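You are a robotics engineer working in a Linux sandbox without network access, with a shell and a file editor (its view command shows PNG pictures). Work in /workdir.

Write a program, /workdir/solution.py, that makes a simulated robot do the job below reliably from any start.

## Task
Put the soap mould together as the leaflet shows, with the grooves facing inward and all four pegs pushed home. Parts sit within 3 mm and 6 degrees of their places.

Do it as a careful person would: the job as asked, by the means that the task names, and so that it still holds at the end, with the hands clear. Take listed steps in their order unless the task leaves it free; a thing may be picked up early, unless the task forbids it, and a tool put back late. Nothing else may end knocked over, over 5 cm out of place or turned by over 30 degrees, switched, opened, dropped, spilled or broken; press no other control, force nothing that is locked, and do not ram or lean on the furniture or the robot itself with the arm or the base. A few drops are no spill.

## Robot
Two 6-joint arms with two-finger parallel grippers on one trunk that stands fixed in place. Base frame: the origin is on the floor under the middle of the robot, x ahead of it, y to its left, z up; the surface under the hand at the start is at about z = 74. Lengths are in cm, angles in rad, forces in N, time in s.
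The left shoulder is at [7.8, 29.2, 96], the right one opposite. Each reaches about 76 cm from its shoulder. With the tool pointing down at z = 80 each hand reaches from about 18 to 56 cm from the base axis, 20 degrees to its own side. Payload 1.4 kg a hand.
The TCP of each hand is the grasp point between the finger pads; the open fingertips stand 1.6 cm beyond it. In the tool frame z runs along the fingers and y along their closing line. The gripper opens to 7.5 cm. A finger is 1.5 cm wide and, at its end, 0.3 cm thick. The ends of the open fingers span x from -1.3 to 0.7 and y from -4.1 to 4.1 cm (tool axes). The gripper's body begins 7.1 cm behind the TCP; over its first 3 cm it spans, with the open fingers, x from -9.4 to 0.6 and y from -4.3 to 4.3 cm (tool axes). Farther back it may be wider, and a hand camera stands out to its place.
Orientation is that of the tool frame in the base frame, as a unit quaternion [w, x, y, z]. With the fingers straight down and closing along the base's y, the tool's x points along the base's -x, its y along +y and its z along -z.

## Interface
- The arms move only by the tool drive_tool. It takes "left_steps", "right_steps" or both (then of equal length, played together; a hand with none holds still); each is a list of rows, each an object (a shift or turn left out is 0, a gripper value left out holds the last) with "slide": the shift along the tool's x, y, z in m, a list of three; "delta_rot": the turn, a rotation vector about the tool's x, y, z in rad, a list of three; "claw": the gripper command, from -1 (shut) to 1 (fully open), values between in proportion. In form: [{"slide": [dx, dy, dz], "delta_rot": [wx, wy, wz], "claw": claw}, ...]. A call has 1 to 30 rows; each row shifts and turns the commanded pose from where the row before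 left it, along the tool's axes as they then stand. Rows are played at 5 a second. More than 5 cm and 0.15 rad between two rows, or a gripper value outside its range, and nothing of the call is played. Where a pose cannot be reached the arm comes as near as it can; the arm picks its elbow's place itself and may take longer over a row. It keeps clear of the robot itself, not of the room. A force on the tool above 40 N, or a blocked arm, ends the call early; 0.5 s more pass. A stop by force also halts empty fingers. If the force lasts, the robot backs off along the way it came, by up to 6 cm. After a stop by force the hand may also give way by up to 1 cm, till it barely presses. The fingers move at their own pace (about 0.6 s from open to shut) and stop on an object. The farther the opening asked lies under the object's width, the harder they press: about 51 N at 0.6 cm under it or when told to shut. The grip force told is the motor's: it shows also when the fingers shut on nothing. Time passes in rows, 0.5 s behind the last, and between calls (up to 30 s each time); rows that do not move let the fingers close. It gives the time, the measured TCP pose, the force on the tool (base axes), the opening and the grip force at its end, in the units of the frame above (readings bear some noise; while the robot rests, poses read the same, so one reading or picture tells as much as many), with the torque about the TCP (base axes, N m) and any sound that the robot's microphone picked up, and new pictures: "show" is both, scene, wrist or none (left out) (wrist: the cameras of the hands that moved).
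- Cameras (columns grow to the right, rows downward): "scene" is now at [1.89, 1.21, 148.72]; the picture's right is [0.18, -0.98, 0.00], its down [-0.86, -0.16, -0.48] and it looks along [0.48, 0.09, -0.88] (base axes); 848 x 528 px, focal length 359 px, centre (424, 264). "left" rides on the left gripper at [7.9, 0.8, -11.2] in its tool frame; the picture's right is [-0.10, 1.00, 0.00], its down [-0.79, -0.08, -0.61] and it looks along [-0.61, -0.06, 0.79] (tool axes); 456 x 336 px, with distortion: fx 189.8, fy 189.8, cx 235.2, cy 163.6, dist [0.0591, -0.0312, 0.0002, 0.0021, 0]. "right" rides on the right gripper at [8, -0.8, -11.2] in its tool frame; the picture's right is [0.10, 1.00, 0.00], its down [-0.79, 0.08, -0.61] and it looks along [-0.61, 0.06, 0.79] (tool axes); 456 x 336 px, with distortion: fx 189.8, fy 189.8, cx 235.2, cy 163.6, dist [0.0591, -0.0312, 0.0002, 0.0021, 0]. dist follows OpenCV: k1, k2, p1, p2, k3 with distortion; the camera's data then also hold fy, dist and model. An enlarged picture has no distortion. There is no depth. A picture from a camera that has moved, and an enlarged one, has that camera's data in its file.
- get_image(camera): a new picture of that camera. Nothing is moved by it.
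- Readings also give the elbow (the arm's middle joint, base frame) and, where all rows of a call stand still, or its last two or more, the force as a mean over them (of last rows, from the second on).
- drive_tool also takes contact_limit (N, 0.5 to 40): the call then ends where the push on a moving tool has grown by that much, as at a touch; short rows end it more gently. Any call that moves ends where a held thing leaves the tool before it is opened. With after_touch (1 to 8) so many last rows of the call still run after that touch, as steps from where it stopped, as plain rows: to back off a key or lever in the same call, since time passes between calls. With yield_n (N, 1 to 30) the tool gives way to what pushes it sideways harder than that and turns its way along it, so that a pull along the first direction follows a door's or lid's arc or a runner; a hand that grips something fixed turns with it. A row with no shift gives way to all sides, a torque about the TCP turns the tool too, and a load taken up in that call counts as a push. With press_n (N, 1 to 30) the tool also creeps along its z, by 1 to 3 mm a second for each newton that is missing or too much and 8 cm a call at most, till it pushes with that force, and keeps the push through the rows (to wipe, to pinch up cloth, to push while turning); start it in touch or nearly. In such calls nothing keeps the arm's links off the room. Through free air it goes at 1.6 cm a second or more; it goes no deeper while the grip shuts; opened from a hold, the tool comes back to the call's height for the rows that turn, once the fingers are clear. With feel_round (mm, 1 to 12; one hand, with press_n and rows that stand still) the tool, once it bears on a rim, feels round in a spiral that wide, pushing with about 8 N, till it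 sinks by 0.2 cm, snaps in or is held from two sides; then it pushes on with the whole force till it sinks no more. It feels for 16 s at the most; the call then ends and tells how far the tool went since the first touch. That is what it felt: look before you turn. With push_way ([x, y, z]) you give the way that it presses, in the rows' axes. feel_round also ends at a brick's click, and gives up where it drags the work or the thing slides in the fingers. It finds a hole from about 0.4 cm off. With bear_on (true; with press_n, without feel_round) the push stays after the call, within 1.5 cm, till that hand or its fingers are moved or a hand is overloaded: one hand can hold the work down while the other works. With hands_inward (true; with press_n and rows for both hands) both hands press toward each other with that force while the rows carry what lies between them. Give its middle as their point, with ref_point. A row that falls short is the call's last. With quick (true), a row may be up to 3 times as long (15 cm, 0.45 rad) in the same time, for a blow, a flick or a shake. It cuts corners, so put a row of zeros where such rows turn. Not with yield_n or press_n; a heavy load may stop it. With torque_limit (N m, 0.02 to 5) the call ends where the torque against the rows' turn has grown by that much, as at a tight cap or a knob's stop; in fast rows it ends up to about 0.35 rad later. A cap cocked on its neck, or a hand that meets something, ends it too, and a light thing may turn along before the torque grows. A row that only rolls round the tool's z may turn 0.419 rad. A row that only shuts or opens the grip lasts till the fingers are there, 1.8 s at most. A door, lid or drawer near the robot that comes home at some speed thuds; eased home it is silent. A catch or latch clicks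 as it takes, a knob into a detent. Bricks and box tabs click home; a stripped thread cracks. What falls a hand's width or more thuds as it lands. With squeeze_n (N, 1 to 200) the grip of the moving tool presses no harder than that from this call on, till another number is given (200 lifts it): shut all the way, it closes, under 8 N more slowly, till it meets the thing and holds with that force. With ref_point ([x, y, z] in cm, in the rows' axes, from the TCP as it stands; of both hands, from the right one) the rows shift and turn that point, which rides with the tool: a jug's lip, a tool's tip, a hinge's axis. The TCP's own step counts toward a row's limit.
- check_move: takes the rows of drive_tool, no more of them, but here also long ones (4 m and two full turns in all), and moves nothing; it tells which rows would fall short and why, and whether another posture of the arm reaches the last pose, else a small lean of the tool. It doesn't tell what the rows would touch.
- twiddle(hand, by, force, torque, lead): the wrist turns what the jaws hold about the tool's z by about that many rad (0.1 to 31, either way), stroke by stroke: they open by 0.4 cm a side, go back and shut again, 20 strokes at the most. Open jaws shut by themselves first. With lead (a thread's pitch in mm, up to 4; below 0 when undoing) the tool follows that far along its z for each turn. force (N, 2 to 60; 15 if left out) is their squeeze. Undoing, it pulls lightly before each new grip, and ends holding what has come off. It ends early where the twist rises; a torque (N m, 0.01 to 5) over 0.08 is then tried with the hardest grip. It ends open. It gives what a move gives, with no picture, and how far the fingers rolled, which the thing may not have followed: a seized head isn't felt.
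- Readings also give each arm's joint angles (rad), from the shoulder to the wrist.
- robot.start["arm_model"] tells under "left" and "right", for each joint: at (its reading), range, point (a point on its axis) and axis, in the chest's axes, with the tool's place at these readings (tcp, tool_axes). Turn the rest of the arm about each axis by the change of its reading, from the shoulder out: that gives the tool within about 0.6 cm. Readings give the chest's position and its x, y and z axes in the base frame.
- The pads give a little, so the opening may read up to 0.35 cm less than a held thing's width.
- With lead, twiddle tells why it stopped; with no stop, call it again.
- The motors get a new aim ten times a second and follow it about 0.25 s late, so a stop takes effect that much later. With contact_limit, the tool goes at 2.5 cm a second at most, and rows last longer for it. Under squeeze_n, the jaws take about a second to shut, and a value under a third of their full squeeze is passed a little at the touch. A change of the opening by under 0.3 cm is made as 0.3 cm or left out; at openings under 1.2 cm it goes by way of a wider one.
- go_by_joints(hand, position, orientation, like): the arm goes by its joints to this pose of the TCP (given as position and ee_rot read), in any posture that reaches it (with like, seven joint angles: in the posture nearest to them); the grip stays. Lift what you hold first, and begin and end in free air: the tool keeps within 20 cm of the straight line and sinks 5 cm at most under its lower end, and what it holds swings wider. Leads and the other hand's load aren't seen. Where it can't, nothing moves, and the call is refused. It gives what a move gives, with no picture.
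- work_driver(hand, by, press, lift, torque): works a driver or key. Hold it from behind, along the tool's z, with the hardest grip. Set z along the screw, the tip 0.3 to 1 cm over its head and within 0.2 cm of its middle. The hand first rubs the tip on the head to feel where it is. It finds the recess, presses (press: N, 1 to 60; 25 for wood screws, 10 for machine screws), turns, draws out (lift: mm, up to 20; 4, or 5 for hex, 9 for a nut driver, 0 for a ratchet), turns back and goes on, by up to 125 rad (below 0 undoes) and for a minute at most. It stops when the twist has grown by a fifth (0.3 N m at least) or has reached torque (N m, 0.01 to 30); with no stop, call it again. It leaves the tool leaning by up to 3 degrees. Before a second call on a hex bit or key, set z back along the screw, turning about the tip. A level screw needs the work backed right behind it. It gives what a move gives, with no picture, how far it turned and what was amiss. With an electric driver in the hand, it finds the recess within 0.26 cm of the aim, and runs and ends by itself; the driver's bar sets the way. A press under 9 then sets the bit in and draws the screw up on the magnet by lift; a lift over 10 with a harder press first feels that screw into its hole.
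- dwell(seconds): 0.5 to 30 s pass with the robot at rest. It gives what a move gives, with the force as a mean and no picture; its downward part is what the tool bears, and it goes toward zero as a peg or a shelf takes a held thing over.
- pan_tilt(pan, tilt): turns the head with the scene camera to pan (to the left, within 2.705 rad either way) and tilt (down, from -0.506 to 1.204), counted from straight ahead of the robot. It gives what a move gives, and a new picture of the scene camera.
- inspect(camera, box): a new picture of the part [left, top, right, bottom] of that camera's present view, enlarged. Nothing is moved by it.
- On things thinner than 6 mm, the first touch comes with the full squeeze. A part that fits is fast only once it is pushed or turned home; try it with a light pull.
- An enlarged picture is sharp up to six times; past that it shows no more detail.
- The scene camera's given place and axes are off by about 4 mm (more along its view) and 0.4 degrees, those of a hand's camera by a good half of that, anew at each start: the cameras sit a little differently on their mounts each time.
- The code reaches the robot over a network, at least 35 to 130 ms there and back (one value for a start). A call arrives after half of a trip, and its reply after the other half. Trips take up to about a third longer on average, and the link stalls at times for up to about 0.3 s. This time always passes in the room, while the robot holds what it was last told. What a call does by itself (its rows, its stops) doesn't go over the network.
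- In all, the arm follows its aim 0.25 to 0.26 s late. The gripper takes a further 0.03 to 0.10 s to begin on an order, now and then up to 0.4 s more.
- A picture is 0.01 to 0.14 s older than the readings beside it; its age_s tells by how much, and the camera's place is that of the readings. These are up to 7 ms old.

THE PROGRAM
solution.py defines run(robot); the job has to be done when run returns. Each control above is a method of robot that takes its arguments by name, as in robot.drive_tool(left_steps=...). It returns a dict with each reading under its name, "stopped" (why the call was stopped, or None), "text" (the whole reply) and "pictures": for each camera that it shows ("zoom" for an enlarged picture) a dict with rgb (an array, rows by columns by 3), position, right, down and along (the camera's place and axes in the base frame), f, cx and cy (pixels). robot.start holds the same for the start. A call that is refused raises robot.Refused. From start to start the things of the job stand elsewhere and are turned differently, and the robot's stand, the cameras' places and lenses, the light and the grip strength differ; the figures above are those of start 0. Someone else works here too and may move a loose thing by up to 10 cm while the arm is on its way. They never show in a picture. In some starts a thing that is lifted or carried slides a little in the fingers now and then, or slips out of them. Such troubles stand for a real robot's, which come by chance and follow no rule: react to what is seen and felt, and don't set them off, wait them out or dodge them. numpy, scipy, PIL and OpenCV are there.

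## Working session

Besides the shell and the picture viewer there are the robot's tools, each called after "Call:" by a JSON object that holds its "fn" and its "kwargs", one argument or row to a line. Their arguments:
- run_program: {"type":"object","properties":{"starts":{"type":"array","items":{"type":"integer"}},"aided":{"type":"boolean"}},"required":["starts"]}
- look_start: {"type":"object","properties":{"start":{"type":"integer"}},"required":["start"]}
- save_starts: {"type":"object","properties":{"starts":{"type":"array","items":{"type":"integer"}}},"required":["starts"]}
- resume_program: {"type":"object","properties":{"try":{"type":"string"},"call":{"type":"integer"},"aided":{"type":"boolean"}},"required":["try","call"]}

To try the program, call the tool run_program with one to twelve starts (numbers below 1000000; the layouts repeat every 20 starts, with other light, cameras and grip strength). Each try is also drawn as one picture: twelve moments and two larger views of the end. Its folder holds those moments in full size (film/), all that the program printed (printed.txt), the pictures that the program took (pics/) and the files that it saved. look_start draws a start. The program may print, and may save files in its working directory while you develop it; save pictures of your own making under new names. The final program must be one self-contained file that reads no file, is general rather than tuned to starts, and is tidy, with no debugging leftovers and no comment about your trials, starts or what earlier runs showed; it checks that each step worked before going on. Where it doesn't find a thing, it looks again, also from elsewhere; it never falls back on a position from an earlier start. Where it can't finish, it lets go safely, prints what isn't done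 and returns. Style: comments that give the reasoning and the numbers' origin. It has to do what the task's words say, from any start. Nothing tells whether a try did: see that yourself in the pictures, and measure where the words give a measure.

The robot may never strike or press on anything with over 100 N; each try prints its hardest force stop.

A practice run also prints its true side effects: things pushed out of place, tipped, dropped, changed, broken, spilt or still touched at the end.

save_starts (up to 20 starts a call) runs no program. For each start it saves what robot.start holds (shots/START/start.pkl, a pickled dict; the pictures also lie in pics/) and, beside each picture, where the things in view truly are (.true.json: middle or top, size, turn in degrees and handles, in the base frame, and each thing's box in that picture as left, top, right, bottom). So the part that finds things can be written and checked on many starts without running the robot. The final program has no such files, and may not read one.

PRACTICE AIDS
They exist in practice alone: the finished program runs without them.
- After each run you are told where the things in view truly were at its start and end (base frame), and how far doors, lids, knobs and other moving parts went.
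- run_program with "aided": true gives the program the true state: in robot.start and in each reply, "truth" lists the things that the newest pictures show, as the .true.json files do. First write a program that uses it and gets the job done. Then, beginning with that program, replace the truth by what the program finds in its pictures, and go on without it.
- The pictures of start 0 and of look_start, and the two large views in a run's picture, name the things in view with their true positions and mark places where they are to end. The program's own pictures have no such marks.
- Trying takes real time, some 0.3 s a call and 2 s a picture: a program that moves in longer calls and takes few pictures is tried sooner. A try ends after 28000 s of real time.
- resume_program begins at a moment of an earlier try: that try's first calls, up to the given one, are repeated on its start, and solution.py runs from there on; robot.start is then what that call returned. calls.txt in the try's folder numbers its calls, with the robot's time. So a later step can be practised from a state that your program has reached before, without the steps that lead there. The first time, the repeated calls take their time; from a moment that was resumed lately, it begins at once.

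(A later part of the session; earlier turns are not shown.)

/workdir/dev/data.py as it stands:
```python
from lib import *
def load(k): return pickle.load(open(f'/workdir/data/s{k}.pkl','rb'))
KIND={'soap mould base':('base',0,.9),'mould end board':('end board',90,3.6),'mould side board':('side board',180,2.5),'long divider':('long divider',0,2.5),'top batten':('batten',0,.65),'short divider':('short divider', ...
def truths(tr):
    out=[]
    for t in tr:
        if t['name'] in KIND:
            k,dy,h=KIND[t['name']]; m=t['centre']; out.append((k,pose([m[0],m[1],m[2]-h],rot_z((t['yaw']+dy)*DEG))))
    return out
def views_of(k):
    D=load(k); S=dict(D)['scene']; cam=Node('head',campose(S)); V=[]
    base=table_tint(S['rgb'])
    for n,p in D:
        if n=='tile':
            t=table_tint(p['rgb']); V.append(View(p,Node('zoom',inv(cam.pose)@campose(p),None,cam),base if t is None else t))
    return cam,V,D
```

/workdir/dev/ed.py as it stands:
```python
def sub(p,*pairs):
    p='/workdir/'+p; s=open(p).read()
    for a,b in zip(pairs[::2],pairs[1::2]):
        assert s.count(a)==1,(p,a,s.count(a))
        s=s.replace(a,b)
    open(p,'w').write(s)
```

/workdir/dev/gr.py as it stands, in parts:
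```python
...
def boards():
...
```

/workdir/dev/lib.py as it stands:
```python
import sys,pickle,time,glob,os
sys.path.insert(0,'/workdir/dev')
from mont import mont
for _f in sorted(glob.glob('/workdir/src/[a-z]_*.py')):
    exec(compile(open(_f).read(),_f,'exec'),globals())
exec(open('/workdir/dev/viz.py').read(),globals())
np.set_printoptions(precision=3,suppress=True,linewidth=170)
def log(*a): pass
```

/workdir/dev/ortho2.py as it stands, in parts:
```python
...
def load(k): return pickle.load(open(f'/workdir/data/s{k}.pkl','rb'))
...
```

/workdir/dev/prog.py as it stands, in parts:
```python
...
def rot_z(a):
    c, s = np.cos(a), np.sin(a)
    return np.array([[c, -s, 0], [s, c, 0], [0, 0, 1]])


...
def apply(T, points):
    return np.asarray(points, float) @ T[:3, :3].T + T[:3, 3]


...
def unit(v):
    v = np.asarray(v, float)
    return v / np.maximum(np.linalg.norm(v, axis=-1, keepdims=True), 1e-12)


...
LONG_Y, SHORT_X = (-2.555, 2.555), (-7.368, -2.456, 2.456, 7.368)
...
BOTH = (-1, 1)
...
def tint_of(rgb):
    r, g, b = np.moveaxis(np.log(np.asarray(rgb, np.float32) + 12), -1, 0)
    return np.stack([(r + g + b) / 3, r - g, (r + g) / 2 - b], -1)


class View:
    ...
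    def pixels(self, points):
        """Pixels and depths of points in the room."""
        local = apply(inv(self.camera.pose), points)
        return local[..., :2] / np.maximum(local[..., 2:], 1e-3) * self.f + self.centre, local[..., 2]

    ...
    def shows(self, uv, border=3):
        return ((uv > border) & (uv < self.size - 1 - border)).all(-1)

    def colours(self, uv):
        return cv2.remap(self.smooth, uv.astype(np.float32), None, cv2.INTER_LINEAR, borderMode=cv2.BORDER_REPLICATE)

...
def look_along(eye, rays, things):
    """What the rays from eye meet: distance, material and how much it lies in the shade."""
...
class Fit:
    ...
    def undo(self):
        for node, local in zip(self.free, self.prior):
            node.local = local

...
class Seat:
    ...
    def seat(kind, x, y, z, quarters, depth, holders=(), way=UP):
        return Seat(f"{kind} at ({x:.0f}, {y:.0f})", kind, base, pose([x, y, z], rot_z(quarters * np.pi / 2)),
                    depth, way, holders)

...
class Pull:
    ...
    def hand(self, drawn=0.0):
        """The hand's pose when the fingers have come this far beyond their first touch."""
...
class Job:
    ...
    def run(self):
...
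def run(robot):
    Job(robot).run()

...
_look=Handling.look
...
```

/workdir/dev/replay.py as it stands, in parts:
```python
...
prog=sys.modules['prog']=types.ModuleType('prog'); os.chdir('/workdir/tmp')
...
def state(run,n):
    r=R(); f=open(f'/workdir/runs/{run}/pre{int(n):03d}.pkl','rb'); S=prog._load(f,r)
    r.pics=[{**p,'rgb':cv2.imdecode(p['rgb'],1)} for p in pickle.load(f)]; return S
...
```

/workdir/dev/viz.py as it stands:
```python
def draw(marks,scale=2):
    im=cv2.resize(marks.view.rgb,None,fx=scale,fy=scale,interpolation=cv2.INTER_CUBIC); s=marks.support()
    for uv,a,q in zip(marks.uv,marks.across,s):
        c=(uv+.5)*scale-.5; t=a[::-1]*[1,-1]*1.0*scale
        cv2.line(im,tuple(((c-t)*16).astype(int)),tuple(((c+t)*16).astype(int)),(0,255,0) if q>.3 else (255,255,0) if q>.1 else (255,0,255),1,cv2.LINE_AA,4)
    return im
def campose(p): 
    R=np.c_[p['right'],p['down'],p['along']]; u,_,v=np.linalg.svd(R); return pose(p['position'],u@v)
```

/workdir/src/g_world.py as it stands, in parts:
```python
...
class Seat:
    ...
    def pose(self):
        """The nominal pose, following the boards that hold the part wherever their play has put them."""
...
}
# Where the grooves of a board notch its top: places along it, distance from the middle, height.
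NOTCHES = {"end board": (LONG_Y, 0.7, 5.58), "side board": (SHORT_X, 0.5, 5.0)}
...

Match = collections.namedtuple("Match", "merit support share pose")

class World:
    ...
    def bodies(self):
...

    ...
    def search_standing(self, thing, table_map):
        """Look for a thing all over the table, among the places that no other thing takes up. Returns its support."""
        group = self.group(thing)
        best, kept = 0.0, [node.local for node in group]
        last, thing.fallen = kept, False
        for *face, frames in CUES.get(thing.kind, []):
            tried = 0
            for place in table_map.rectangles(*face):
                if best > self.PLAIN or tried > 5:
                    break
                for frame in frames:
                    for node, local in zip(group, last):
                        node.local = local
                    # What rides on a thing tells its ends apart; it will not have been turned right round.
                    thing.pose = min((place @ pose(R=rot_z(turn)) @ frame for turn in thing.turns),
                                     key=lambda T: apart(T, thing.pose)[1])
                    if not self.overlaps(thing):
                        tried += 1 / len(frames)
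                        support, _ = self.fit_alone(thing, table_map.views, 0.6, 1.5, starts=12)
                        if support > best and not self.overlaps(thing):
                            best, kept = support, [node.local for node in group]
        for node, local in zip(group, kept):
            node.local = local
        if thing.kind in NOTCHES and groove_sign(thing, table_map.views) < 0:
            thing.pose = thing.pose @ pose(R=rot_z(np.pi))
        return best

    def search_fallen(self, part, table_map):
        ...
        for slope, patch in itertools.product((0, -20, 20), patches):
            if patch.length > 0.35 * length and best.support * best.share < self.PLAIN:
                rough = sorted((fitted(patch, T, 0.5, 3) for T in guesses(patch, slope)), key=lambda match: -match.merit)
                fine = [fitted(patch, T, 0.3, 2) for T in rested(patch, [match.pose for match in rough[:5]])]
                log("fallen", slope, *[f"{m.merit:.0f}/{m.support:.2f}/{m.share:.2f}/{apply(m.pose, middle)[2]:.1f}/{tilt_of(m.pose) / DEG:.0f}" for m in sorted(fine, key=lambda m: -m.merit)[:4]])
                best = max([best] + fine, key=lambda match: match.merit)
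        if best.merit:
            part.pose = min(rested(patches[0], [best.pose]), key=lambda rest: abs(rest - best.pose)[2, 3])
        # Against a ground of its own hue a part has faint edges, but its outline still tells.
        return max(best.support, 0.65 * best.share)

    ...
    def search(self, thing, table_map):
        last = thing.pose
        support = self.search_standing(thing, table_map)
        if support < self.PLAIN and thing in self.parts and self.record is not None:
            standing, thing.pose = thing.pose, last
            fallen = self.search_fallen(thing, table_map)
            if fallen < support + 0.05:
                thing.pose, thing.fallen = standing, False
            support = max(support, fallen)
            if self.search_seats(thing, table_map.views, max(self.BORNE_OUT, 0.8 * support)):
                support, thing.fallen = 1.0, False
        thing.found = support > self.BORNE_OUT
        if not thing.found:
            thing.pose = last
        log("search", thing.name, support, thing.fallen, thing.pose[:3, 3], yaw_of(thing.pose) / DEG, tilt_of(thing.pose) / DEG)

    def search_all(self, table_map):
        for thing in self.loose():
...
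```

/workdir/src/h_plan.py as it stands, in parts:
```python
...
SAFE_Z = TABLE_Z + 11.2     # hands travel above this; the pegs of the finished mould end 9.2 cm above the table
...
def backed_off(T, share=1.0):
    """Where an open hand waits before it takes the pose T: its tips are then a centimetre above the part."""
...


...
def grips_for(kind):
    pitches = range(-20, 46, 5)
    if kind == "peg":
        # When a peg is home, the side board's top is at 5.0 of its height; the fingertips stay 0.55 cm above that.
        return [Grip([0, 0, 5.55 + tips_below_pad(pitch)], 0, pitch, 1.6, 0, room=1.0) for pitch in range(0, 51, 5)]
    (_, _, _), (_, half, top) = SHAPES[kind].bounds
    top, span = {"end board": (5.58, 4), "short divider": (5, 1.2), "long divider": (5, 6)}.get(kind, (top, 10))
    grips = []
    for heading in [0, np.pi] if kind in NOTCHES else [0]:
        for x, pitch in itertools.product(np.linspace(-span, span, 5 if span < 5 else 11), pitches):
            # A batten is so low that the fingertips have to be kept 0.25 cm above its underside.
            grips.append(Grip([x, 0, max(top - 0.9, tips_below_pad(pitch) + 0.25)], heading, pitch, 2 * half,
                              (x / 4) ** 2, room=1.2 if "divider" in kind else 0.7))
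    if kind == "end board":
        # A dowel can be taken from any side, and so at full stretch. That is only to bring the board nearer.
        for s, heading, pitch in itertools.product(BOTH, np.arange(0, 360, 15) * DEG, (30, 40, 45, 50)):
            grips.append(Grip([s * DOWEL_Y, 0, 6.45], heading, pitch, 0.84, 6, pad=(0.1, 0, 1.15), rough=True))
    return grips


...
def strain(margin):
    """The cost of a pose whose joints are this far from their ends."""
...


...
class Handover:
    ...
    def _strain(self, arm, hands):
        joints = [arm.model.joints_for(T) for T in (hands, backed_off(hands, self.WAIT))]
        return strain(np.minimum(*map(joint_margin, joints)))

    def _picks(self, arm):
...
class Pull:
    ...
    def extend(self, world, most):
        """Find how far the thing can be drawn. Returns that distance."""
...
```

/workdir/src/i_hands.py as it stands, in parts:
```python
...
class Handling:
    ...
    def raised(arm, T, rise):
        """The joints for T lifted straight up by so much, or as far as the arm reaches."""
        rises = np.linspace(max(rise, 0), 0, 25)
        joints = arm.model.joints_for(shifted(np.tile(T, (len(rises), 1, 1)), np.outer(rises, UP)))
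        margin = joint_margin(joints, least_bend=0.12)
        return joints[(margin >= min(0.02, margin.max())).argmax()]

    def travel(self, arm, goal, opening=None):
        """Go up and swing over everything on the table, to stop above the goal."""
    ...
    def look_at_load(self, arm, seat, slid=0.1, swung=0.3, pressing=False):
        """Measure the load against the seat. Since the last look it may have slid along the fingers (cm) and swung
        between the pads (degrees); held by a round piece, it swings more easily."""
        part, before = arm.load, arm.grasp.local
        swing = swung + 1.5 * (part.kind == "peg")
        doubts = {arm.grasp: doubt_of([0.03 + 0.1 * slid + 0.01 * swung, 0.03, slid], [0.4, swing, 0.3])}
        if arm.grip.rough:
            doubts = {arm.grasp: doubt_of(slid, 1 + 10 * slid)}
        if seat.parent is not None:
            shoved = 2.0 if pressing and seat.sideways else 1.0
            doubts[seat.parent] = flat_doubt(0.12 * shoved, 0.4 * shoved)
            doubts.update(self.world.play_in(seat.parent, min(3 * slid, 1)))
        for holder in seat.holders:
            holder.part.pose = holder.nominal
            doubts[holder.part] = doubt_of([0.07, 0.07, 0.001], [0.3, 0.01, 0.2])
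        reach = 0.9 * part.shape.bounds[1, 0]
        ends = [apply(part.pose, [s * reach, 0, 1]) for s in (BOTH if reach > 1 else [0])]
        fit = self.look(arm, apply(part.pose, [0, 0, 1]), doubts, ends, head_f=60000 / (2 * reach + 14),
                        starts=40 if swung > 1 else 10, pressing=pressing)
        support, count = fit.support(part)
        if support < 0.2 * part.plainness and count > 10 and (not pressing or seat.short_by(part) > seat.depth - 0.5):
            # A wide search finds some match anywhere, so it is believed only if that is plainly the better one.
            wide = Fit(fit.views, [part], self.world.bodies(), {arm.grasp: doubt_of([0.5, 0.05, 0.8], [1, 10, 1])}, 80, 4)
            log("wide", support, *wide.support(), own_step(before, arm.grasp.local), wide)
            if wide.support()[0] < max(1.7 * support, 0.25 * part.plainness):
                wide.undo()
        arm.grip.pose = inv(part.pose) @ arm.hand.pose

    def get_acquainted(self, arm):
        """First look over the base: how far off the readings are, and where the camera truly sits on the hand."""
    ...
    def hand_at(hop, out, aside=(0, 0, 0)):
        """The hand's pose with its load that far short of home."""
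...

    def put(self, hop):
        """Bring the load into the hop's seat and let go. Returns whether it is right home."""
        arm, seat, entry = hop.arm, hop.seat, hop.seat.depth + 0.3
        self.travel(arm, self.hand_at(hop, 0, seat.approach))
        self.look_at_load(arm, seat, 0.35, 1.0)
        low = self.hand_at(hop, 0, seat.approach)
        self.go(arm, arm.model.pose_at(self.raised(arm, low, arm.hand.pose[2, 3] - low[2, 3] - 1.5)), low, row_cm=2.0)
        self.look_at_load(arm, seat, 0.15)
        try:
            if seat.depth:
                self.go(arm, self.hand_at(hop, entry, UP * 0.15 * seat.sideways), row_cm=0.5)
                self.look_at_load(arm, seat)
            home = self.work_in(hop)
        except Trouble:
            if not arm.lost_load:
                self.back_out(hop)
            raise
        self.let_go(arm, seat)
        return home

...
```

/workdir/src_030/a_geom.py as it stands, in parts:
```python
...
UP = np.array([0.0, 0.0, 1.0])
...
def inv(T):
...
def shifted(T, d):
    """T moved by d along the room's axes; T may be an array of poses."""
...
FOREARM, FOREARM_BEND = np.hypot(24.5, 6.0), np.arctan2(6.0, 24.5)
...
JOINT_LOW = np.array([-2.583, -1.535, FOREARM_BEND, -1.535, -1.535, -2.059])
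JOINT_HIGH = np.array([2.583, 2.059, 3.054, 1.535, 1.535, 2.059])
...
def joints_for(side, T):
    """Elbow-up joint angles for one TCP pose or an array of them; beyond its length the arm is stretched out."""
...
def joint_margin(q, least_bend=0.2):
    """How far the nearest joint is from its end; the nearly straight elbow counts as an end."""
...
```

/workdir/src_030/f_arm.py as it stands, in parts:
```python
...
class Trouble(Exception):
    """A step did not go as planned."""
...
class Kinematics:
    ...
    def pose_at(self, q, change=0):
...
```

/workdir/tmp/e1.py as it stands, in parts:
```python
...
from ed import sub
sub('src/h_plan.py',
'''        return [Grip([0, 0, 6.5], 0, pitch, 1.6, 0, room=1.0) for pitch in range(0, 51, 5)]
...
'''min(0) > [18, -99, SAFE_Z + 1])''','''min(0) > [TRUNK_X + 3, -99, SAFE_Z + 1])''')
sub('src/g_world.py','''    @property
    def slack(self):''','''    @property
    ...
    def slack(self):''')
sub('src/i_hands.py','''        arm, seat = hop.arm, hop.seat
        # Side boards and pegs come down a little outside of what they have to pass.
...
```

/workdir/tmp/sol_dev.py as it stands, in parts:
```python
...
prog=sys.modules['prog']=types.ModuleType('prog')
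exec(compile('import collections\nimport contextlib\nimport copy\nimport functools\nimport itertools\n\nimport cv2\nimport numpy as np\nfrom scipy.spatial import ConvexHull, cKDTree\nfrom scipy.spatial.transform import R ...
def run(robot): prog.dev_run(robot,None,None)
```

```bash
cd /workdir; cat dev/replay.py; cat dev/ed.py; cat > dev/e.py <<'E'
from ed import sub
import re
s=open('/workdir/src/g_world.py').read()
a=s.index('# Where the grooves of a board notch'); b=s.index('Match = collections')
s=s[:a]+'''# The grooves of a board: their places along it, and its half thickness and height.
GROOVES = {"end board": (LONG_Y, 0.9, 5.58), "side board": (SHORT_X, 0.7, 5.0)}


def groove_sign(board, views, things):
    """Toward 1 where the grooves show on the side on which the board's pose has them, toward -1 where on the other.
    On the top or the face, a groove differs from the wood beside it by a tint of 0.35 or more, the grain by 0.03."""
    places, half, top = GROOVES[board.kind]
    votes = []
    for view, side in itertools.product(views, BOTH):
        points = apply(board.pose, [[x + along, side * y, z] for along in (-0.8, 0.8, 0) for x in places
                                    for y, z in ((half - 0.2, top), (half, 1.5), (half, 3.5))])
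        eye, uv = view.camera.pose[:3, 3], view.pixels(points)[0]
        reach, _, normal, _ = look_along(eye, unit(points - eye), things)
        seen = (reach > np.linalg.norm(points - eye, axis=1) - 0.3) & ((normal * unit(eye - points)).sum(1) > 0.3)
        tints = tint_of(view.colours(uv.reshape(3, -1, 2))) * [1, 3, 2]
        contrast = np.linalg.norm(tints[:2] - tints[2], axis=2).min(0)
        votes.extend(side * np.minimum(contrast / 0.17 - 1, 1)[(seen & view.shows(uv)).reshape(3, -1)[:2].all(0)])
    return sum(votes) / (len(votes) + 2)


'''+s[b:]
open('/workdir/src/g_world.py','w').write(s)
sub('src/g_world.py','''        if thing.kind in NOTCHES and groove_sign(thing, table_map.views) < 0:
            thing.pose = thing.pose @ pose(R=rot_z(np.pi))
        return best
''','''        return best
''','''        if not thing.found:
            thing.pose = last
''','''        if not thing.found:
            thing.pose = last
        elif thing.kind in GROOVES and thing.seat is None and groove_sign(thing, table_map.views, self.bodies()) < 0:
            thing.pose = thing.pose @ pose(R=rot_z(np.pi))
''','''        # Against a ground of its own hue a part has faint edges, but its outline still tells.
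        return max(best.support, 0.65 * best.share)''','''        # On the base, which is of much the same hue, a peg has faint edges, but its outline still tells.
        return max(best.support, 0.65 * best.share * (part.kind == "peg"))''')
sub('src/h_plan.py','if kind in NOTCHES','if kind in GROOVES')
E
cd dev; python e.py; cd ..; python dev/build.py -; cd dev; cat > q.py <<'E'
from gr import *
print([f'{run[-4:]}/{call} {groove_sign(p,views,w.bodies()):.2f}' for run,call,w,p,views,tr in boards()])
E
python q.py; cat fake.py | head -60
```

```text
# replay.py RUN N... : redo looks offline with the present source
import sys,types,pickle,io,glob,os,time
sys.path.insert(0,'/workdir/dev'); import build
prog=sys.modules['prog']=types.ModuleType('prog'); os.chdir('/workdir/tmp')
exec(compile(build.source(False)+'\n'+open('/workdir/dev/viz.py').read().split('def campose')[0]+open('/workdir/dev/hooks.py').read(),'prog','exec'),prog.__dict__)
from prog import *
np.set_printoptions(precision=2,suppress=True,linewidth=170)
class R:
    def inspect(s,**k): return {'pictures':{'zoom':s.pics.pop(0)}}
def state(run,n):
    r=R(); f=open(f'/workdir/runs/{run}/pre{int(n):03d}.pkl','rb'); S=prog._load(f,r)
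    r.pics=[{**p,'rgb':cv2.imdecode(p['rgb'],1)} for p in pickle.load(f)]; return S
if __name__=='__main__':
    for n in sys.argv[2:]:
        h,arm,middle,doubts,a,k=state(sys.argv[1],n); t0=time.time()
        first=next(iter(doubts),None)
        if first in h.world.stands: doubts={first:doubts[first],**h.world.play_in(first)}
        before={d:d.local for d in doubts}
        try:
            fit=h.look(arm,middle,doubts,*a,**k)
            for d in doubts: print(d.name,prog._f(own_step(before[d],d.local)),np.round(fit.support(d if d in fit.parts else arm.load),2))
        except Trouble as e: print(e)
        print(f'{time.time()-t0:.1f}s')
def sub(p,*pairs):
    p='/workdir/'+p; s=open(p).read()
    for a,b in zip(pairs[::2],pairs[1::2]):
        assert s.count(a)==1,(p,a,s.count(a))
        s=s.replace(a,b)
    open(p,'w').write(s)
['3000/73 0.83', '3000/172 0.83', '3001/178 0.82', '3001/281 0.89', '3001/308 0.86', '3002/49 0.86', '3002/151 0.75', '3002/278 0.88', '3002/346 0.82', '3003/74 0.84', '3003/186 0.68', '3003/309 0.72', '3004/104 -0.73', '3004/128 -0.68', '3004/262 0.82', '3005/32 0.77', '3006/82 0.80', '3006/138 0.76', '3006/209 0.81', '3006/287 0.88', '3007/32 0.79', '3007/151 0.92', '3008/159 0.83', '3008/271 0.88', '3008/297 0.88', '3009/109 0.82', '3009/179 0.91', '3009/281 0.92', '3009/359 0.95', '3010/67 -0.65', '3010/181 0.84', '3011/182 0.77', '3011/309 0.91', '3011/378 0.55']
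from data import *
class Fake:
    def __init__(s,k):
        s.D=load(k); s.start=pickle.load(open(f'/workdir/shots/{k}/start.pkl','rb')); s.tiles=[p for n,p in s.D if n=='tile']; s.i=0
    def pan_tilt(s,**k): return {'pictures':{'scene':dict(s.D)['scene']}}
    def inspect(s,camera,box):
        s.i+=1; return {'pictures':{'zoom':s.tiles[(s.i-1)%6]}}
def park(W):
    for a in W.arms:
        q=np.array([a.sign*1.35,.1,1.7,1.3,0,0]); a.hand.local=tool_pose(a.side,q)
        for n,f in zip(a.links,arm_frames(a.side,q)): n.local=f
def surveyed(k):
    R=Fake(k); W=World(R); park(W); W.turn_head(); W.survey(); return W
if __name__=='__main__':
  for k in map(int,sys.argv[1:]):
    t0=time.time(); W=surveyed(k); tr=truths(dict(W.robot.D)['truth'])
    pairs=[(T,min(W.of_kind(n) or [W.base],key=lambda p:apart(p.pose,T)[0])) for n,T in tr]
    A=np.array([T[:2,3] for T,p in pairs]); B=np.array([p.pose[:2,3] for T,p in pairs]); a,b=A-A.mean(0),B-B.mean(0); th=np.arctan2((a[:,0]*b[:,1]-a[:,1]*b[:,0]).sum(),(a*b).sum())
    e=np.linalg.norm(a@rot_z(th)[:2,:2].T-b,axis=1); ye=[abs(min((wrap(yaw_of(p.pose)+t-yaw_of(T)-th) for t in p.turns),key=abs))/DEG*(p.kind!='peg') for T,p in pairs]
    print(k,[t.name for t in W.loose() if not t.found],f'max {e.max():.2f} {pairs[e.argmax()][1].name} yaw {max(ye):.1f} {pairs[np.argmax(ye)][1].name} lean {max(tilt_of(p.pose) for p in W.parts)/DEG:.1f} {time.time()-t0:.0f}s',flush=True)
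    pickle.dump(({p.name:p.local for p in [W.base,W.head]+W.stands+W.parts}),open(f'/workdir/data/w{k}.pkl','wb'))
```

```bash
cd /workdir/dev; export OMP_NUM_THREADS=1; python fake.py 0 1 2 3 4 5 6 7 8 9 10 11 12 13 14 15 16 17 18 19 > ../tmp/fake.txt 2>&1 &
cd /workdir/dev; cat > q.py <<'E'
from replay import *
prog._save=lambda fit:''
for run in ['031_start3004','031_start3010','031_start3009','031_start3000']:
    out=[]
    for f in sorted(glob.glob(f'/workdir/runs/{run}/pre*.pkl')):
        prog._LOG=io.StringIO()
        h,arm,middle,doubts,a,k=state(run,f[-7:-4])
        if arm.load is None or k.get('pressing') or arm.grasp not in doubts: continue
        try: fit=prog._look(h,arm,middle,doubts,*a,**k)
        except Trouble: continue
        out.append(f'{f[-7:-4]}{arm.load.name[0]}:{groove_sign(arm.load,fit.views,h.world.bodies()):.2f}')
    print(run,*out,flush=True)
E
OMP_NUM_THREADS=1 python q.py; wait; cat ../tmp/fake.txt
```

```text
031_start3004 008e:0.64 009e:0.64 015e:0.72 016e:0.79 017e:0.75 030e:-0.68 034e:-0.55 035e:-0.57 042e:-0.63 043e:-0.62 044e:-0.65 056s:0.59 057s:0.68 058s:0.67 065s:0.75 066s:0.77 067s:0.72
031_start3010 017e:-0.71 021e:-0.57 022e:-0.58 028e:-0.58 029e:-0.65 030e:-0.65 043e:0.66 044e:0.62 050e:0.71 051e:0.72 052e:0.69 059s:0.65 060s:0.65 061s:0.65 068s:0.66 069s:0.73 070s:0.73
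031_start3009 016e:0.56 017e:0.62 026e:0.76 027e:0.69 028e:0.74 040e:0.80 044e:0.68 045e:0.69 046e:0.64 058s:0.63 059s:0.65 060s:0.65 074s:0.73 078s:0.71 079s:0.68 087s:0.80 088s:0.79 089s:0.77
031_start3000 019e:0.70 020e:0.64 026e:0.67 027e:0.67 028e:0.68 038e:0.60 039e:0.66 040e:0.67 048s:0.67 049s:0.72 050s:0.62 058s:0.75 059s:0.71 060s:0.75
0 [] max 0.18 batten 1 yaw 0.5 end board 1 lean 0.3 23s
1 [] max 0.13 batten 1 yaw 0.4 end board 1 lean 0.3 22s
2 [] max 0.17 batten 1 yaw 0.5 batten 2 lean 0.4 23s
3 [] max 0.17 batten 1 yaw 0.5 long divider 1 lean 0.3 23s
4 [] max 0.17 long divider 1 yaw 0.5 short divider 3 lean 0.4 24s
5 [] max 0.15 long divider 1 yaw 0.4 long divider 1 lean 0.3 24s
6 [] max 0.13 peg 4 yaw 0.3 long divider 1 lean 0.3 23s
7 [] max 0.14 batten 1 yaw 0.5 side board 2 lean 0.5 24s
8 [] max 0.14 long divider 1 yaw 0.4 batten 2 lean 0.3 23s
9 [] max 0.11 peg 4 yaw 0.4 long divider 1 lean 0.3 20s
10 [] max 0.17 batten 1 yaw 0.4 end board 2 lean 0.7 22s
11 [] max 0.13 batten 2 yaw 0.4 side board 1 lean 0.3 22s
12 [] max 0.15 batten 2 yaw 0.5 batten 2 lean 0.3 22s
13 [] max 0.18 batten 1 yaw 0.5 batten 2 lean 0.5 22s
14 [] max 0.18 long divider 2 yaw 0.4 batten 1 lean 0.6 23s
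15 [] max 0.16 short divider 1 yaw 0.5 end board 2 lean 0.5 21s
16 [] max 0.15 batten 2 yaw 0.4 batten 1 lean 0.6 21s
17 [] max 0.09 end board 2 yaw 0.5 end board 1 lean 0.1 21s
18 [] max 0.12 side board 1 yaw 0.5 side board 1 lean 0.7 21s
19 [] max 0.09 long divider 2 yaw 0.4 batten 2 lean 0.4 21s
```

```bash
cd /workdir; cat > dev/e.py <<'E'
from ed import sub
sub('src/i_hands.py','''                wide.undo()
        arm.grip.pose = inv(part.pose) @ arm.hand.pose
''','''                wide.undo()
        arm.grip.pose = inv(part.pose) @ arm.hand.pose
        return fit
''','''        arm, seat, entry = hop.arm, hop.seat, hop.seat.depth + 0.3
        self.travel(arm, self.hand_at(hop, 0, seat.approach))
        self.look_at_load(arm, seat, 0.35, 1.0)
''','''        arm, part, seat, entry = hop.arm, hop.part, hop.seat, hop.seat.depth + 0.3
        self.travel(arm, self.hand_at(hop, 0, seat.approach))
        views = self.look_at_load(arm, seat, 0.35, 1.0).views
        if part.kind in GROOVES and groove_sign(part, views, self.world.bodies()) < -0.3:
            part.pose = part.pose @ pose(R=rot_z(np.pi))
            arm.grip.pose = inv(part.pose) @ arm.hand.pose
            raise Trouble(f"the {part.name} has its grooves the other way")
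''')
E
cd dev; python e.py; cd ..; cat src/f_arm.py; sed -n '/^# The arms/,$p' src/a_geom.py | head -100; grep -n "JOINT_" src/a_geom.py
```

```text
# ---------------------------------------------------------------------------
# One arm. Its readings come from the motors and are some degrees off, so it
# learns their faults from the cameras and takes its goals as true poses.
# ---------------------------------------------------------------------------

class Trouble(Exception):
    """A step did not go as planned."""


FULL_OPENING = 7.5


def camera_pose(picture):
    u, _, v = np.linalg.svd(np.c_[picture["right"], picture["down"], picture["along"]])
    return pose(picture["position"], u @ v)


class Kinematics:
    """Where a hand truly is at given joint readings. The faults are the zeros of the six joints, the shoulder's
    place as the head camera sees it, and the hand's place on the wrist; they explain all but SCATTER."""

    SPREAD = np.r_[np.array([1, 1, 1, 2.5, 2, 2]) * DEG, doubt_of(0.7, 0.6), doubt_of(0.15, 0.3)]
    SCATTER = doubt_of(0.1, 0.25)

    def __init__(self, side):
        self.side, self.root = side, pose(ARM_ROOT[side])
        self.faults, self.knowledge = np.zeros(18), np.diag(self.SPREAD**-2.0)
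        self.rest = np.eye(4)       # what the faults left unexplained at the last look

    def _ends(self, faults):
        return self.root @ stepped(faults[6:12]) @ inv(self.root), stepped(faults[12:]) @ self.rest

    def pose_at(self, q, change=0):
        faults = self.faults + change
        before, after = self._ends(faults)
        return before @ tool_pose(self.side, q + faults[:6]) @ after

    def joints_for(self, T):
        """The joint readings at which the hand truly has the pose T; T may be an array of poses."""
        before, after = self._ends(self.faults)
        return joints_for(self.side, inv(before) @ T @ inv(after)) - self.faults[:6]

    def _slopes(self, q):
        T = self.pose_at(q)
        return np.array([own_step(T, self.pose_at(q, change)) for change in 1e-3 * np.eye(18)]).T / 1e-3

    def doubt(self, q):
        J = self._slopes(q)
        return np.sqrt(np.diag(J @ np.linalg.solve(self.knowledge, J.T)))

    def learn(self, q, T, weight):
        """A step of a Kalman filter; the more surprising the measured pose T is, the less it counts."""
        self.rest = np.eye(4)
        J, miss = self._slopes(q), own_step(self.pose_at(q), T)
        surprise = miss @ np.linalg.solve(J @ np.linalg.solve(self.knowledge, J.T) + np.diag(self.SCATTER**2), miss)
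        gain = J.T / self.SCATTER**2 * weight / (1 + surprise / 20)
        self.knowledge += gain @ J
        self.faults += np.linalg.solve(self.knowledge, gain @ miss)
        self.rest = inv(self.pose_at(q)) @ T


class Arm:
    ROW_CM, ROW_RAD = 3.5, 0.13     # a little under the limits of drive_tool

    def __init__(self, robot, side):
        self.robot, self.side = robot, side
        self.sign = 1 if side == "left" else -1
        self.resting = np.array([self.sign * 1.35, 0.1, 1.7, 1.3, 0, 0])    # swung out of the head camera's view
        self.hand = Node(side + " hand", np.eye(4), PALM)
        self.fingers = [Node("finger", np.eye(4), FINGERS[s], self.hand) for s in BOTH]
        self.grasp = Node("grasp", np.eye(4), parent=self.hand)     # a load rides on this point between the pads
        self.links = [Node("link", np.eye(4), shape) for shape in (UPPER_LINK, FOREARM_LINK, WRIST)]
        self.model, self.unseen = Kinematics(side), 100.0
        self.load = self.grip = self.reading = None
        self.note(robot.start)
        self.start_afresh()
        self.picture = robot.start["pictures"][side]
        self.mount = inv(self.reading) @ camera_pose(self.picture)
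        self.camera = Node(side + " camera", self.mount, parent=self.hand)
        self.table, self.acquainted = None, False

    @property
    def body(self):
        return [self.hand] + self.fingers + self.links

    @property
    def lost_load(self):
        """The soft pads make the opening read up to 0.35 cm less than the width of what they hold."""
        return self.load is not None and self.gap < self.grip.width - min(0.45, 0.6 * self.grip.width)

    def note(self, reply):
        """Take over the readings of a reply."""
        w, x, y, z = reply[self.side + "_ee_rot"]
        reading = pose(reply[self.side + "_position"], Rotation.from_quat([x, y, z, w]).as_matrix())
        if self.reading is not None:
            self.unseen += np.dot(apart(self.reading, reading), [1, 20])
        self.reading, self.joints = reading, joints_for(self.side, reading)
        self.gap, self.force = reply[self.side + "_finger_gap"], np.array(reply[self.side + "_ft_force"])
        self.hand.local = self.model.pose_at(self.joints)
        for s, node in zip(BOTH, self.fingers):
            node.local = pose([0, s * self.gap / 2, 0])
        for node, frame in zip(self.links, arm_frames(self.side, self.joints)):
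            node.local = frame

    def seen(self):
        """The hand's frame has just been measured. Looks close together tell little that is new."""
        self.model.learn(self.joints, self.hand.pose, min(self.unseen / 30, 1) ** 2 * self.acquainted)
        self.unseen = 0.0

    def doubt(self):
        """How far the hand may lie from where it is believed; this grows as it moves unseen."""
        return doubt_of(0.12, 0.4) + min(self.unseen / 60, 1) * (doubt_of(0.1, 0.2) + self.model.doubt(self.joints))

    def play(self, poses, opening=None, **options):
        """Drive through poses given as readings. Returns why the arm stopped early, if it did."""
        for first in range(0, len(poses), 30):
            rows = []
            for T in poses[first:first + 30]:
                step = own_step(self.aim, T)
                rows.append({"slide": (step[:3] / 100).tolist(), "delta_rot": step[3:].tolist()})
                if opening is not None:
                    rows[-1]["claw"] = float(np.clip(2 * opening / FULL_OPENING - 1, -1, 1))
                self.aim = T
            reply = self.robot.drive_tool(**{self.side + "_steps": rows}, **options)
            self.note(reply)
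            stopped = reply["stopped"] or next((line for line in reply if "out of reach" in line), None)
            if stopped:
                # The robot then commands the pose at which it stands.
                self.start_afresh()
                return stopped
        return None

    def start_afresh(self):
        self.aim, self.trim = self.reading, np.zeros(6)

    def spaced(self, along, row_cm=ROW_CM):
        """Poses along a curve from 0 to 1, starting and ending gently, as few as the row limits allow."""
        count = 1
        while True:
            share = np.linspace(0, 1, count + 1)
            poses = [along(s) for s in (share + share**2 * (3 - 2 * share)) / 2]
            worst = (np.array([apart(a, b) for a, b in zip(poses, poses[1:])]) / [row_cm, self.ROW_RAD]).max()
            if worst <= 1:
                return poses[1:]
            count = max(count + 1, int(count * worst))

    def straight(self, start, goal, row_cm=ROW_CM):
        step = step_between(start, goal)
        return self.spaced(lambda share: nudged(start, step * share), row_cm)

    def swung(self, start, goal):
        """Poses between two sets of joint angles; unlike a straight line they are all within reach."""
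        return self.spaced(lambda share: tool_pose(self.side, start + (goal - start) * share))

    def command_for(self, T):
        return nudged(tool_pose(self.side, self.model.joints_for(T)), self.trim)

    def move(self, *goals, row_cm=1.0, **options):
        """Move in straight lines through true poses."""
        poses = [self.aim]
        for goal in goals:
            poses += self.straight(poses[-1], self.command_for(goal), row_cm)
        return self.play(poses[1:], **options)

    def learn_sag(self):
        """Call with the hand free. Each move ends some 0.5 mm off at random, so only a part of the lag is lasting."""
        lag = step_between(self.reading, self.aim)
        if np.linalg.norm(lag[:3]) < 0.7:
            self.trim += 0.35 * (lag - self.trim)

    def set_opening(self, opening):
        return self.play([self.aim] * 2, opening)
124:JOINT_LOW = np.array([-2.583, -1.535, FOREARM_BEND, -1.535, -1.535, -2.059])
125:JOINT_HIGH = np.array([2.583, 2.059, 3.054, 1.535, 1.535, 2.059])
162:    room = np.minimum(q - JOINT_LOW, JOINT_HIGH - q)
163:    room[..., 2] = np.minimum(0.5 * (q[..., 2] - JOINT_LOW[2] - least_bend), room[..., 2])
```

```bash
cd /workdir; grep -c "holds the" runs/0[23]*/log.txt | grep -v ":0"; grep -n -B3 -A2 "holds the" runs/031_start3007/log.txt | cut -c1-190; sed -n 118,169p src/a_geom.py
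```

```text
runs/021_start43/log.txt:2
runs/023_start53/log.txt:1
runs/029_start2009/log.txt:1
runs/031_start3007/log.txt:4
218- 692    move l 2 open 0.0 gap 1.36 by [-0.03 -0.12 -0.12] lag [ 0.04  0.15  0.13 | 0.2  0.1  0.2] F [0, -1, 1] 
219- 694    move l 2 gap 1.36 by [0.02 -0.18 0.84] lag [-0.17  0.15 -0.25 | 0.2  0.9  0.1] F [5, -1, -2] 
220- 700    move l 25 gap 1.36 by [-6.87 4.35 8.77] lag [ 1.44 -0.17 -0.07 |-0.3 -3.2 -0.0] F [3, 0, -2] 
221: 700 TROUBLE something holds the left hand back 
222- 700 STATE 275 open ['side board at (0, -8)'] 1
223- 708    move l 26 gap 1.36 by [-47.48 22.95 9.76] lag [-0.79  0.32  2.85 | 0.5  3.1  0.1] F [0, -2, -3] 
224: 708 TROUBLE something holds the left hand back 
225- 708 STATE 276 open ['side board at (0, -8)'] 1
226- 709    move l 2 gap 1.36 by [0.79 -0.32 -2.85] lag [ 0.06  0.06  0.09 | 0.1  0.4 -0.3] F [0, 1, -1] 
--
230- 724 STATE 287 open ['side board at (0, -8)'] 1
231- 725 HOP side board 1 left at 0, heading 180, pitch 30 -> a free place at (57, 33) 12.02 2
232- 734    move l 25 gap 1.36 by [45.98 -22.84 -9.78] lag [ 2.11 -0.50  0.08 |-0.6 -4.7 -0.1] F [0, 0, -2] 
233: 734 TROUBLE something holds the left hand back 
234- 734 STATE 288 open ['side board at (0, -8)'] 1
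235- 743    move l 26 gap 1.36 by [-48.15 23.28 9.61] lag [-1.11  0.45  4.00 | 0.6  4.9 -0.1] F [-1, -2, -3] 
236: 743 TROUBLE something holds the left hand back 
237- 743 STATE 289 open ['side board at (0, -8)'] 1
238- 744    move l 3 gap 1.36 by [1.11 -0.45 -4.00] lag [ 0.02 -0.18 -0.06 | 0.2  0.2 -0.1] F [0, 1, 0] 
# ---------------------------------------------------------------------------

ARM_ROOT = {"left": np.array([6.0, 30.0, 96.0]), "right": np.array([6.0, -30.0, 96.0])}
SHOULDER_OUT, UPPER_ARM, WRIST_LINK = 2.0, 26.4, 7.4
FOREARM, FOREARM_BEND = np.hypot(24.5, 6.0), np.arctan2(6.0, 24.5)
WRIST_TO_TCP = np.array([4.4, 0.0, 16.63])
JOINT_LOW = np.array([-2.583, -1.535, FOREARM_BEND, -1.535, -1.535, -2.059])
JOINT_HIGH = np.array([2.583, 2.059, 3.054, 1.535, 1.535, 2.059])


def arm_frames(side, q):
    """Frames of the upper arm, forearm, wrist link and TCP."""
    heading = rot_z(q[0])
    upper = pose(ARM_ROOT[side] + heading[:, 0] * SHOULDER_OUT, heading @ rot_y(q[1]))
    fore = upper @ pose([0, 0, UPPER_ARM], rot_y(q[2] - FOREARM_BEND))
    wrist = fore @ pose([0, 0, FOREARM], rot_y(q[3] + FOREARM_BEND))
    tool = wrist @ pose([0, 0, WRIST_LINK], rot_x(q[4]) @ rot_z(q[5])) @ pose(WRIST_TO_TCP)
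    return upper, fore, wrist, tool


def tool_pose(side, q):
    return arm_frames(side, q)[3]


def joints_for(side, T):
    """Elbow-up joint angles for one TCP pose or an array of them; beyond its length the arm is stretched out."""
    R = T[..., :3, :3]
    x, y, z = np.moveaxis(T[..., :3, 3] - R @ WRIST_TO_TCP - ARM_ROOT[side], -1, 0)
    heading = np.arctan2(y, x)
    c, s = np.cos(heading)[..., None], np.sin(heading)[..., None]
    ahead, across = c * R[..., 0, :] + s * R[..., 1, :], c * R[..., 1, :] - s * R[..., 0, :]
    aside = -np.arcsin(np.clip(across[..., 2], -1, 1))
    pitch = np.arctan2(ahead[..., 2], R[..., 2, 2]) % (2 * np.pi)
    roll = np.arctan2(across[..., 0], across[..., 1])
    out = np.hypot(x, y) - SHOULDER_OUT - WRIST_LINK * np.sin(pitch)
    up = z - WRIST_LINK * np.cos(pitch)
    bend = np.arccos(np.clip((out**2 + up**2 - UPPER_ARM**2 - FOREARM**2) / (2 * UPPER_ARM * FOREARM), -1, 1))
    shoulder = np.arctan2(out, up) - np.arctan2(FOREARM * np.sin(bend), UPPER_ARM + FOREARM * np.cos(bend))
    elbow = bend + FOREARM_BEND
    return np.stack([heading, shoulder, elbow, pitch - shoulder - elbow, aside, roll], -1)


def joint_margin(q, least_bend=0.2):
    """How far the nearest joint is from its end; the nearly straight elbow counts as an end."""
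    room = np.minimum(q - JOINT_LOW, JOINT_HIGH - q)
    room[..., 2] = np.minimum(0.5 * (q[..., 2] - JOINT_LOW[2] - least_bend), room[..., 2])
    return room.min(-1)


def downward(heading, pitch):
    """Tool axes with x toward heading and the fingers down; pitch swings the fingertips away from x."""
    return rot_z(heading) @ rot_x(np.pi) @ rot_y(-pitch)
```

```bash
cd /workdir; grep -n "joint_margin\|JOINT_" src/*.py dev/ghost.py dev/fall0.py | cut -c1-200
```

```text
src/a_geom.py:124:JOINT_LOW = np.array([-2.583, -1.535, FOREARM_BEND, -1.535, -1.535, -2.059])
src/a_geom.py:125:JOINT_HIGH = np.array([2.583, 2.059, 3.054, 1.535, 1.535, 2.059])
src/a_geom.py:160:def joint_margin(q, least_bend=0.2):
src/a_geom.py:162:    room = np.minimum(q - JOINT_LOW, JOINT_HIGH - q)
src/a_geom.py:163:    room[..., 2] = np.minimum(0.5 * (q[..., 2] - JOINT_LOW[2] - least_bend), room[..., 2])
src/h_plan.py:222:            margin = np.min([joint_margin(arm.model.joints_for(T))
src/h_plan.py:289:        return strain(np.minimum(*map(joint_margin, joints)))
src/h_plan.py:298:            margin = joint_margin(arm.model.joints_for(np.array([T, backed_off(T)]))).min()
src/h_plan.py:325:        return (joint_margin(waiting) > 0.03
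src/h_plan.py:385:        if joint_margin(self.arm.model.joints_for(np.array([start, shifted(start, UP * 3)]))).min() < 0.06 \
src/h_plan.py:390:            if joint_margin(self.arm.model.joints_for(hand)) < 0.06 or for_thing.room_for_hand(hand, self.opening) < 0.25 \
src/i_hands.py:24:        margin = joint_margin(joints, least_bend=0.12)
src/i_hands.py:29:        if joint_margin(self.raised(arm, goal, 12), least_bend=0.12) < -0.02:
src/i_hands.py:44:        first, last = (np.clip(self.raised(arm, T, SAFE_Z - apply(T, outline)[:, 2].min()), JOINT_LOW, JOINT_HIGH)
src/i_hands.py:51:            return np.clip(q, JOINT_LOW + 0.01, JOINT_HIGH - 0.01)
src/i_hands.py:422:                        key=lambda T: -joint_margin(arm.model.joints_for(T @ grip.pose)))
dev/ghost.py:19:            if joint_margin(joints_for(side,T),0.0)<-0.011: print('  out of reach',side,joints_for(side,T))
```

```bash
cd /workdir; cat > dev/e.py <<'E'
from ed import sub
sub('src/a_geom.py','''def joint_margin(q, least_bend=0.2):
    """How far the nearest joint is from its end; the nearly straight elbow counts as an end."""
    room = np.minimum(q - JOINT_LOW, JOINT_HIGH - q)
    room[..., 2] = np.minimum(0.5 * (q[..., 2] - JOINT_LOW[2] - least_bend), room[..., 2])
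    return room.min(-1)


''','')
sub('src/f_arm.py','''    def _slopes(self, q):
''','''    @property
    def ranges(self):
        """The lowest and highest joint readings. The joints' ends bind both the readings and the true angles."""
        return JOINT_LOW - np.minimum(self.faults[:6], 0), JOINT_HIGH - np.maximum(self.faults[:6], 0)

    def margin(self, *poses, least_bend=0.2):
        """How near a joint comes to its end in these poses, each of which may be an array of them. The nearly
        straight elbow counts as an end."""
        q, (low, high) = self.joints_for(np.array(poses)), self.ranges
        room = np.minimum(q - low, high - q)
        room[..., 2] = np.minimum(0.5 * (q[..., 2] - FOREARM_BEND - least_bend), room[..., 2])
        return room.min((0, -1))

    def _slopes(self, q):
''')
sub('src/h_plan.py','''            margin = np.min([joint_margin(arm.model.joints_for(T))
                             for T in (hands, shifted(hands, drawn[:, None]), backed_off(hands))], axis=0)
''','''            margin = arm.model.margin(hands, shifted(hands, drawn[:, None]), backed_off(hands))
''','''        joints = [arm.model.joints_for(T) for T in (hands, backed_off(hands, self.WAIT))]
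        return strain(np.minimum(*map(joint_margin, joints)))
''','''        return strain(arm.model.margin(hands, backed_off(hands, self.WAIT)))
''','''            margin = joint_margin(arm.model.joints_for(np.array([T, backed_off(T)]))).min()
            cost = strain(margin) + grip''','''            cost = strain(arm.model.margin(T, backed_off(T))) + grip''',
'''        return (joint_margin(waiting) > 0.03''','''        return (model.margin(backed_off(T, self.WAIT)) > 0.03''',
'''        if joint_margin(self.arm.model.joints_for(np.array([start, shifted(start, UP * 3)]))).min() < 0.06 \\
                or for_hand''','''        if self.arm.model.margin(start, shifted(start, UP * 3)) < 0.06 or for_hand''',
'''joint_margin(self.arm.model.joints_for(hand)) < 0.06''','''self.arm.model.margin(hand) < 0.06''')
sub('src/i_hands.py','''        """The joints for T lifted straight up by so much, or as far as the arm reaches."""
        rises = np.linspace(max(rise, 0), 0, 25)
        joints = arm.model.joints_for(shifted(np.tile(T, (len(rises), 1, 1)), np.outer(rises, UP)))
        margin = joint_margin(joints, least_bend=0.12)
        return joints[(margin >= min(0.02, margin.max())).argmax()]
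''','''        """T lifted straight up by so much, or as far as the arm reaches."""
        rises = np.linspace(max(rise, 0), 0, 25)
        poses = shifted(np.tile(T, (len(rises), 1, 1)), np.outer(rises, UP))
        margin = arm.model.margin(poses, least_bend=0.12)
        return poses[(margin >= min(0.02, margin.max())).argmax()]
''','''joint_margin(self.raised(arm, goal, 12), least_bend=0.12)''','''arm.model.margin(self.raised(arm, goal, 12), least_bend=0.12)''',
'''        first, last = (np.clip(self.raised(arm, T, SAFE_Z - apply(T, outline)[:, 2].min()), JOINT_LOW, JOINT_HIGH)
                       for T in (arm.hand.pose, goal))
''','''        above = np.array([self.raised(arm, T, SAFE_Z - apply(T, outline)[:, 2].min()) for T in (arm.hand.pose, goal)])
        least, most = arm.model.ranges
        first, last = np.clip(arm.model.joints_for(above), least, most)
''','''np.clip(q, JOINT_LOW + 0.01, JOINT_HIGH - 0.01)''','''np.clip(q, least + 0.01, most - 0.01)''',
'''arm.model.pose_at(self.raised(arm, low, arm.hand.pose[2, 3] - low[2, 3] - 1.5))''','''self.raised(arm, low, arm.hand.pose[2, 3] - low[2, 3] - 1.5)''',
'''-joint_margin(arm.model.joints_for(T @ grip.pose))''','''-arm.model.margin(T @ grip.pose)''')
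sub('dev/ghost.py','''joint_margin(joints_for(side,T),0.0)<-0.011''','''min((joints_for(side,T)-JOINT_LOW).min(),(JOINT_HIGH-joints_for(side,T)).min())<-0.011''')
E
cd dev; python e.py; cat ghost.py; cat fall0.py; cat drops.sh
```

```text
# dry run of the whole job with a perfect robot and blank pictures; catches slips in the control flow
import sys; sys.path.insert(0,'/workdir/dev')
import lib,traceback
from fake import *
lib._tb=traceback
def say(*a):
    if isinstance(a[0],str) and a[0].split()[0] in('HOP','HANDOVER','TROUBLE','SET','PRESS','PULL'): print(*[f'{x:.1f}' if isinstance(x,float) else x for x in a],flush=True)
lib.log=say
class Ghost(Fake):
    Refused=KeyError; blank=False; width={'left':0,'right':0}
    def __init__(s,k):
        super().__init__(k); s.r={k:v for k,v in s.start.items() if k!='pictures'}; s.r['stopped']=None
    def drive_tool(s,left_steps=None,right_steps=None,**k):
        side='left' if left_steps else 'right'; w,x,y,z=s.r[side+'_ee_rot']; T=pose(s.r[side+'_position'],Rotation.from_quat([x,y,z,w]).as_matrix())
        rows=left_steps or right_steps; assert len(rows)<=30
        for row in rows:
            assert np.linalg.norm(row['slide'])<=0.05 and np.linalg.norm(row['delta_rot'])<=0.15
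            T=T@stepped(np.r_[np.array(row['slide'])*100,row['delta_rot']])
            if min((joints_for(side,T)-JOINT_LOW).min(),(JOINT_HIGH-joints_for(side,T)).min())<-0.011: print('  out of reach',side,joints_for(side,T))
            if 'claw' in row: s.r[side+'_finger_gap']=max((row['claw']+1)/2*7.5,s.width[side]-0.05)
        x,y,z,w=Rotation.from_matrix(T[:3,:3]).as_quat(); s.r[side+'_ee_rot']=[w,x,y,z]; s.r[side+'_position']=T[:3,3]; return dict(s.r)
    def inspect(s,camera,box):
        if not s.blank: return super().inspect(camera,box)
        arm=next((a for a in s.J.world.arms if a.side==camera),None); T=s.J.world.head.pose if arm is None else arm.reading@arm.mount
        return {'pictures':{'zoom':dict(rgb=np.full((84,114,3),100,np.uint8),f=45,cx=57,cy=42,position=T[:3,3],right=T[:3,0],down=T[:3,1],along=T[:3,2])}}
Fit._round=(lambda f: lambda s,*a: None if G.blank else f(s,*a))(Fit._round)
Fit.support=(lambda f: lambda s,*a,**k: (0.6,100) if G.blank else f(s,*a,**k))(Fit.support)
def seize(s,hop,f=Handling.seize): G.width[hop.arm.side]=hop.grip.width; f(s,hop)
Handling.seize=seize
for k in map(int,sys.argv[1].split(',')):
    G=Ghost(k); G.J=J=Job(G); J.take_stock(); G.blank=True; W=J.world; W.survey=lambda:None; print('== layout',k)
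    for a in sys.argv[2:]:
        name,x,y,yaw,roll=a.split(','); p=next(p for p in W.parts if p.name==name); W.lose(p); p.found=p.fallen=True
        p.pose=Obstacles(W,[p]).rests(pose([float(x),float(y),80],rot_z(float(yaw)*DEG)@(rot_y if p.kind=='peg' else rot_x)(float(roll)*DEG)),p.shape,np.array([float(x),float(y),1e4]))[-1]
    J.run()
# offline: survey with recorded tiles, then plan a hand-over
import sys,json,glob
sys.path.insert(0,'/workdir/dev')
from replay import *
def pics(run,call,n=6):
    """the first n enlarged pictures after that call"""
    before=sum('inspect' in l for l in open(f'/workdir/runs/{run}/calls.txt').read().splitlines()[:int(call)]); out=[]
    for f in sorted(glob.glob(f'/workdir/runs/{run}/pics/*_zoom.png'),key=lambda f:int(f.split('/')[-1].split('_')[0]))[before:before+n]:
        d=json.load(open(f[:-3]+'json')); d['rgb']=cv2.imread(f)[:,:,::-1].copy(); out.append(d)
    return out
def upgrade(job):
    for p in [job.world.base]+job.world.stands+job.world.parts:
        p.__dict__.setdefault("fallen",False); p.__dict__.setdefault('mishaps',collections.Counter())
    for st in job.world.slots+sum(job.world.steps,[]): st.__dict__.setdefault('risk',0.)
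    for a in job.world.arms:
        if not hasattr(a,'model'): a.model=Kinematics(a.side); a.resting=np.array([a.sign*1.35,0.1,1.7,1.3,0,0])
def show(world,things,name='a'):
    ims=[]
    for t in things:
        v=max(world.map.views,key=lambda v:np.minimum(v.pixels(t.pose[:3,3])[0],v.size-v.pixels(t.pose[:3,3])[0]).min())
        m=Marks(v,[t],world.bodies(),4); m.search(np.full(len(m.uv),4.)); ims.append(prog.draw(m,1))
    cv2.imwrite(f'/workdir/tmp/{name}.png',np.hstack(ims)[:,:,::-1])
if __name__=='__main__':
    run,call=sys.argv[1],sys.argv[2]
    r=R(); job=prog._load(f'/workdir/runs/{run}/state_{call}.pkl',r); upgrade(job); w=job.world; r.pics=pics(run,call)
    prog._LOG=sys.stdout
    for a in w.arms:
        if a.lost_load: w.lose(a.load); a.load=None
        a.hand.local=a.model.pose_at(a.resting)
        for n,f in zip(a.links,arm_frames(a.side,a.resting)): n.local=f
    t0=time.time(); w.survey(); print('survey',time.time()-t0)
    fallen=[p for p in w.parts if p.fallen]; show(w,fallen)
    for p in fallen:
        seat=next(s for st in w.steps for s in st if s.kind==p.kind and s.part is None)
        t0=time.time(); print('route',len(Planner(w,p,seat).route()),time.time()-t0)
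        for margin in (0.3,0.1,-0.1):
            t0=time.time(); H=Handover(w,p,seat,margin); ok=H.plan(); print(margin,ok,time.time()-t0,[(a.side,[(round(float(c),1),g.name) for c,g in H._picks(a)[:3]]) for a in w.arms])
            if ok: print(H.give.arm.side,H.give.grip.name,'->',H.take.grip.name,H.take.start,H.take.cost,H.place[:3,3],yaw_of(H.place)/DEG,tilt_of(H.place)/DEG); break
#!/bin/bash
# what became of each drop: first search, truth and the next steps
for r in "$@"; do echo "== $r"; awk '/DROP|no longer in/{if($2=="DROP"||!d){print; n=0; s=0; on=1}; d=($2=="DROP"); next} on&&/ search | truth /{if(s<2){print}; s++; next} on&&/HOP|HANDOVER|TROUBLE|SET DOWN|NUDGE|PULL|SHIFT/{if($0!~last||last==""){print; n++}; if(n>=3) on=0}' runs/$r/log.txt | sed -E 's/^ *[0-9]+ //; s/(\.[0-9])[0-9]/\1/g' | cut -c1-140 | uniq; done
```

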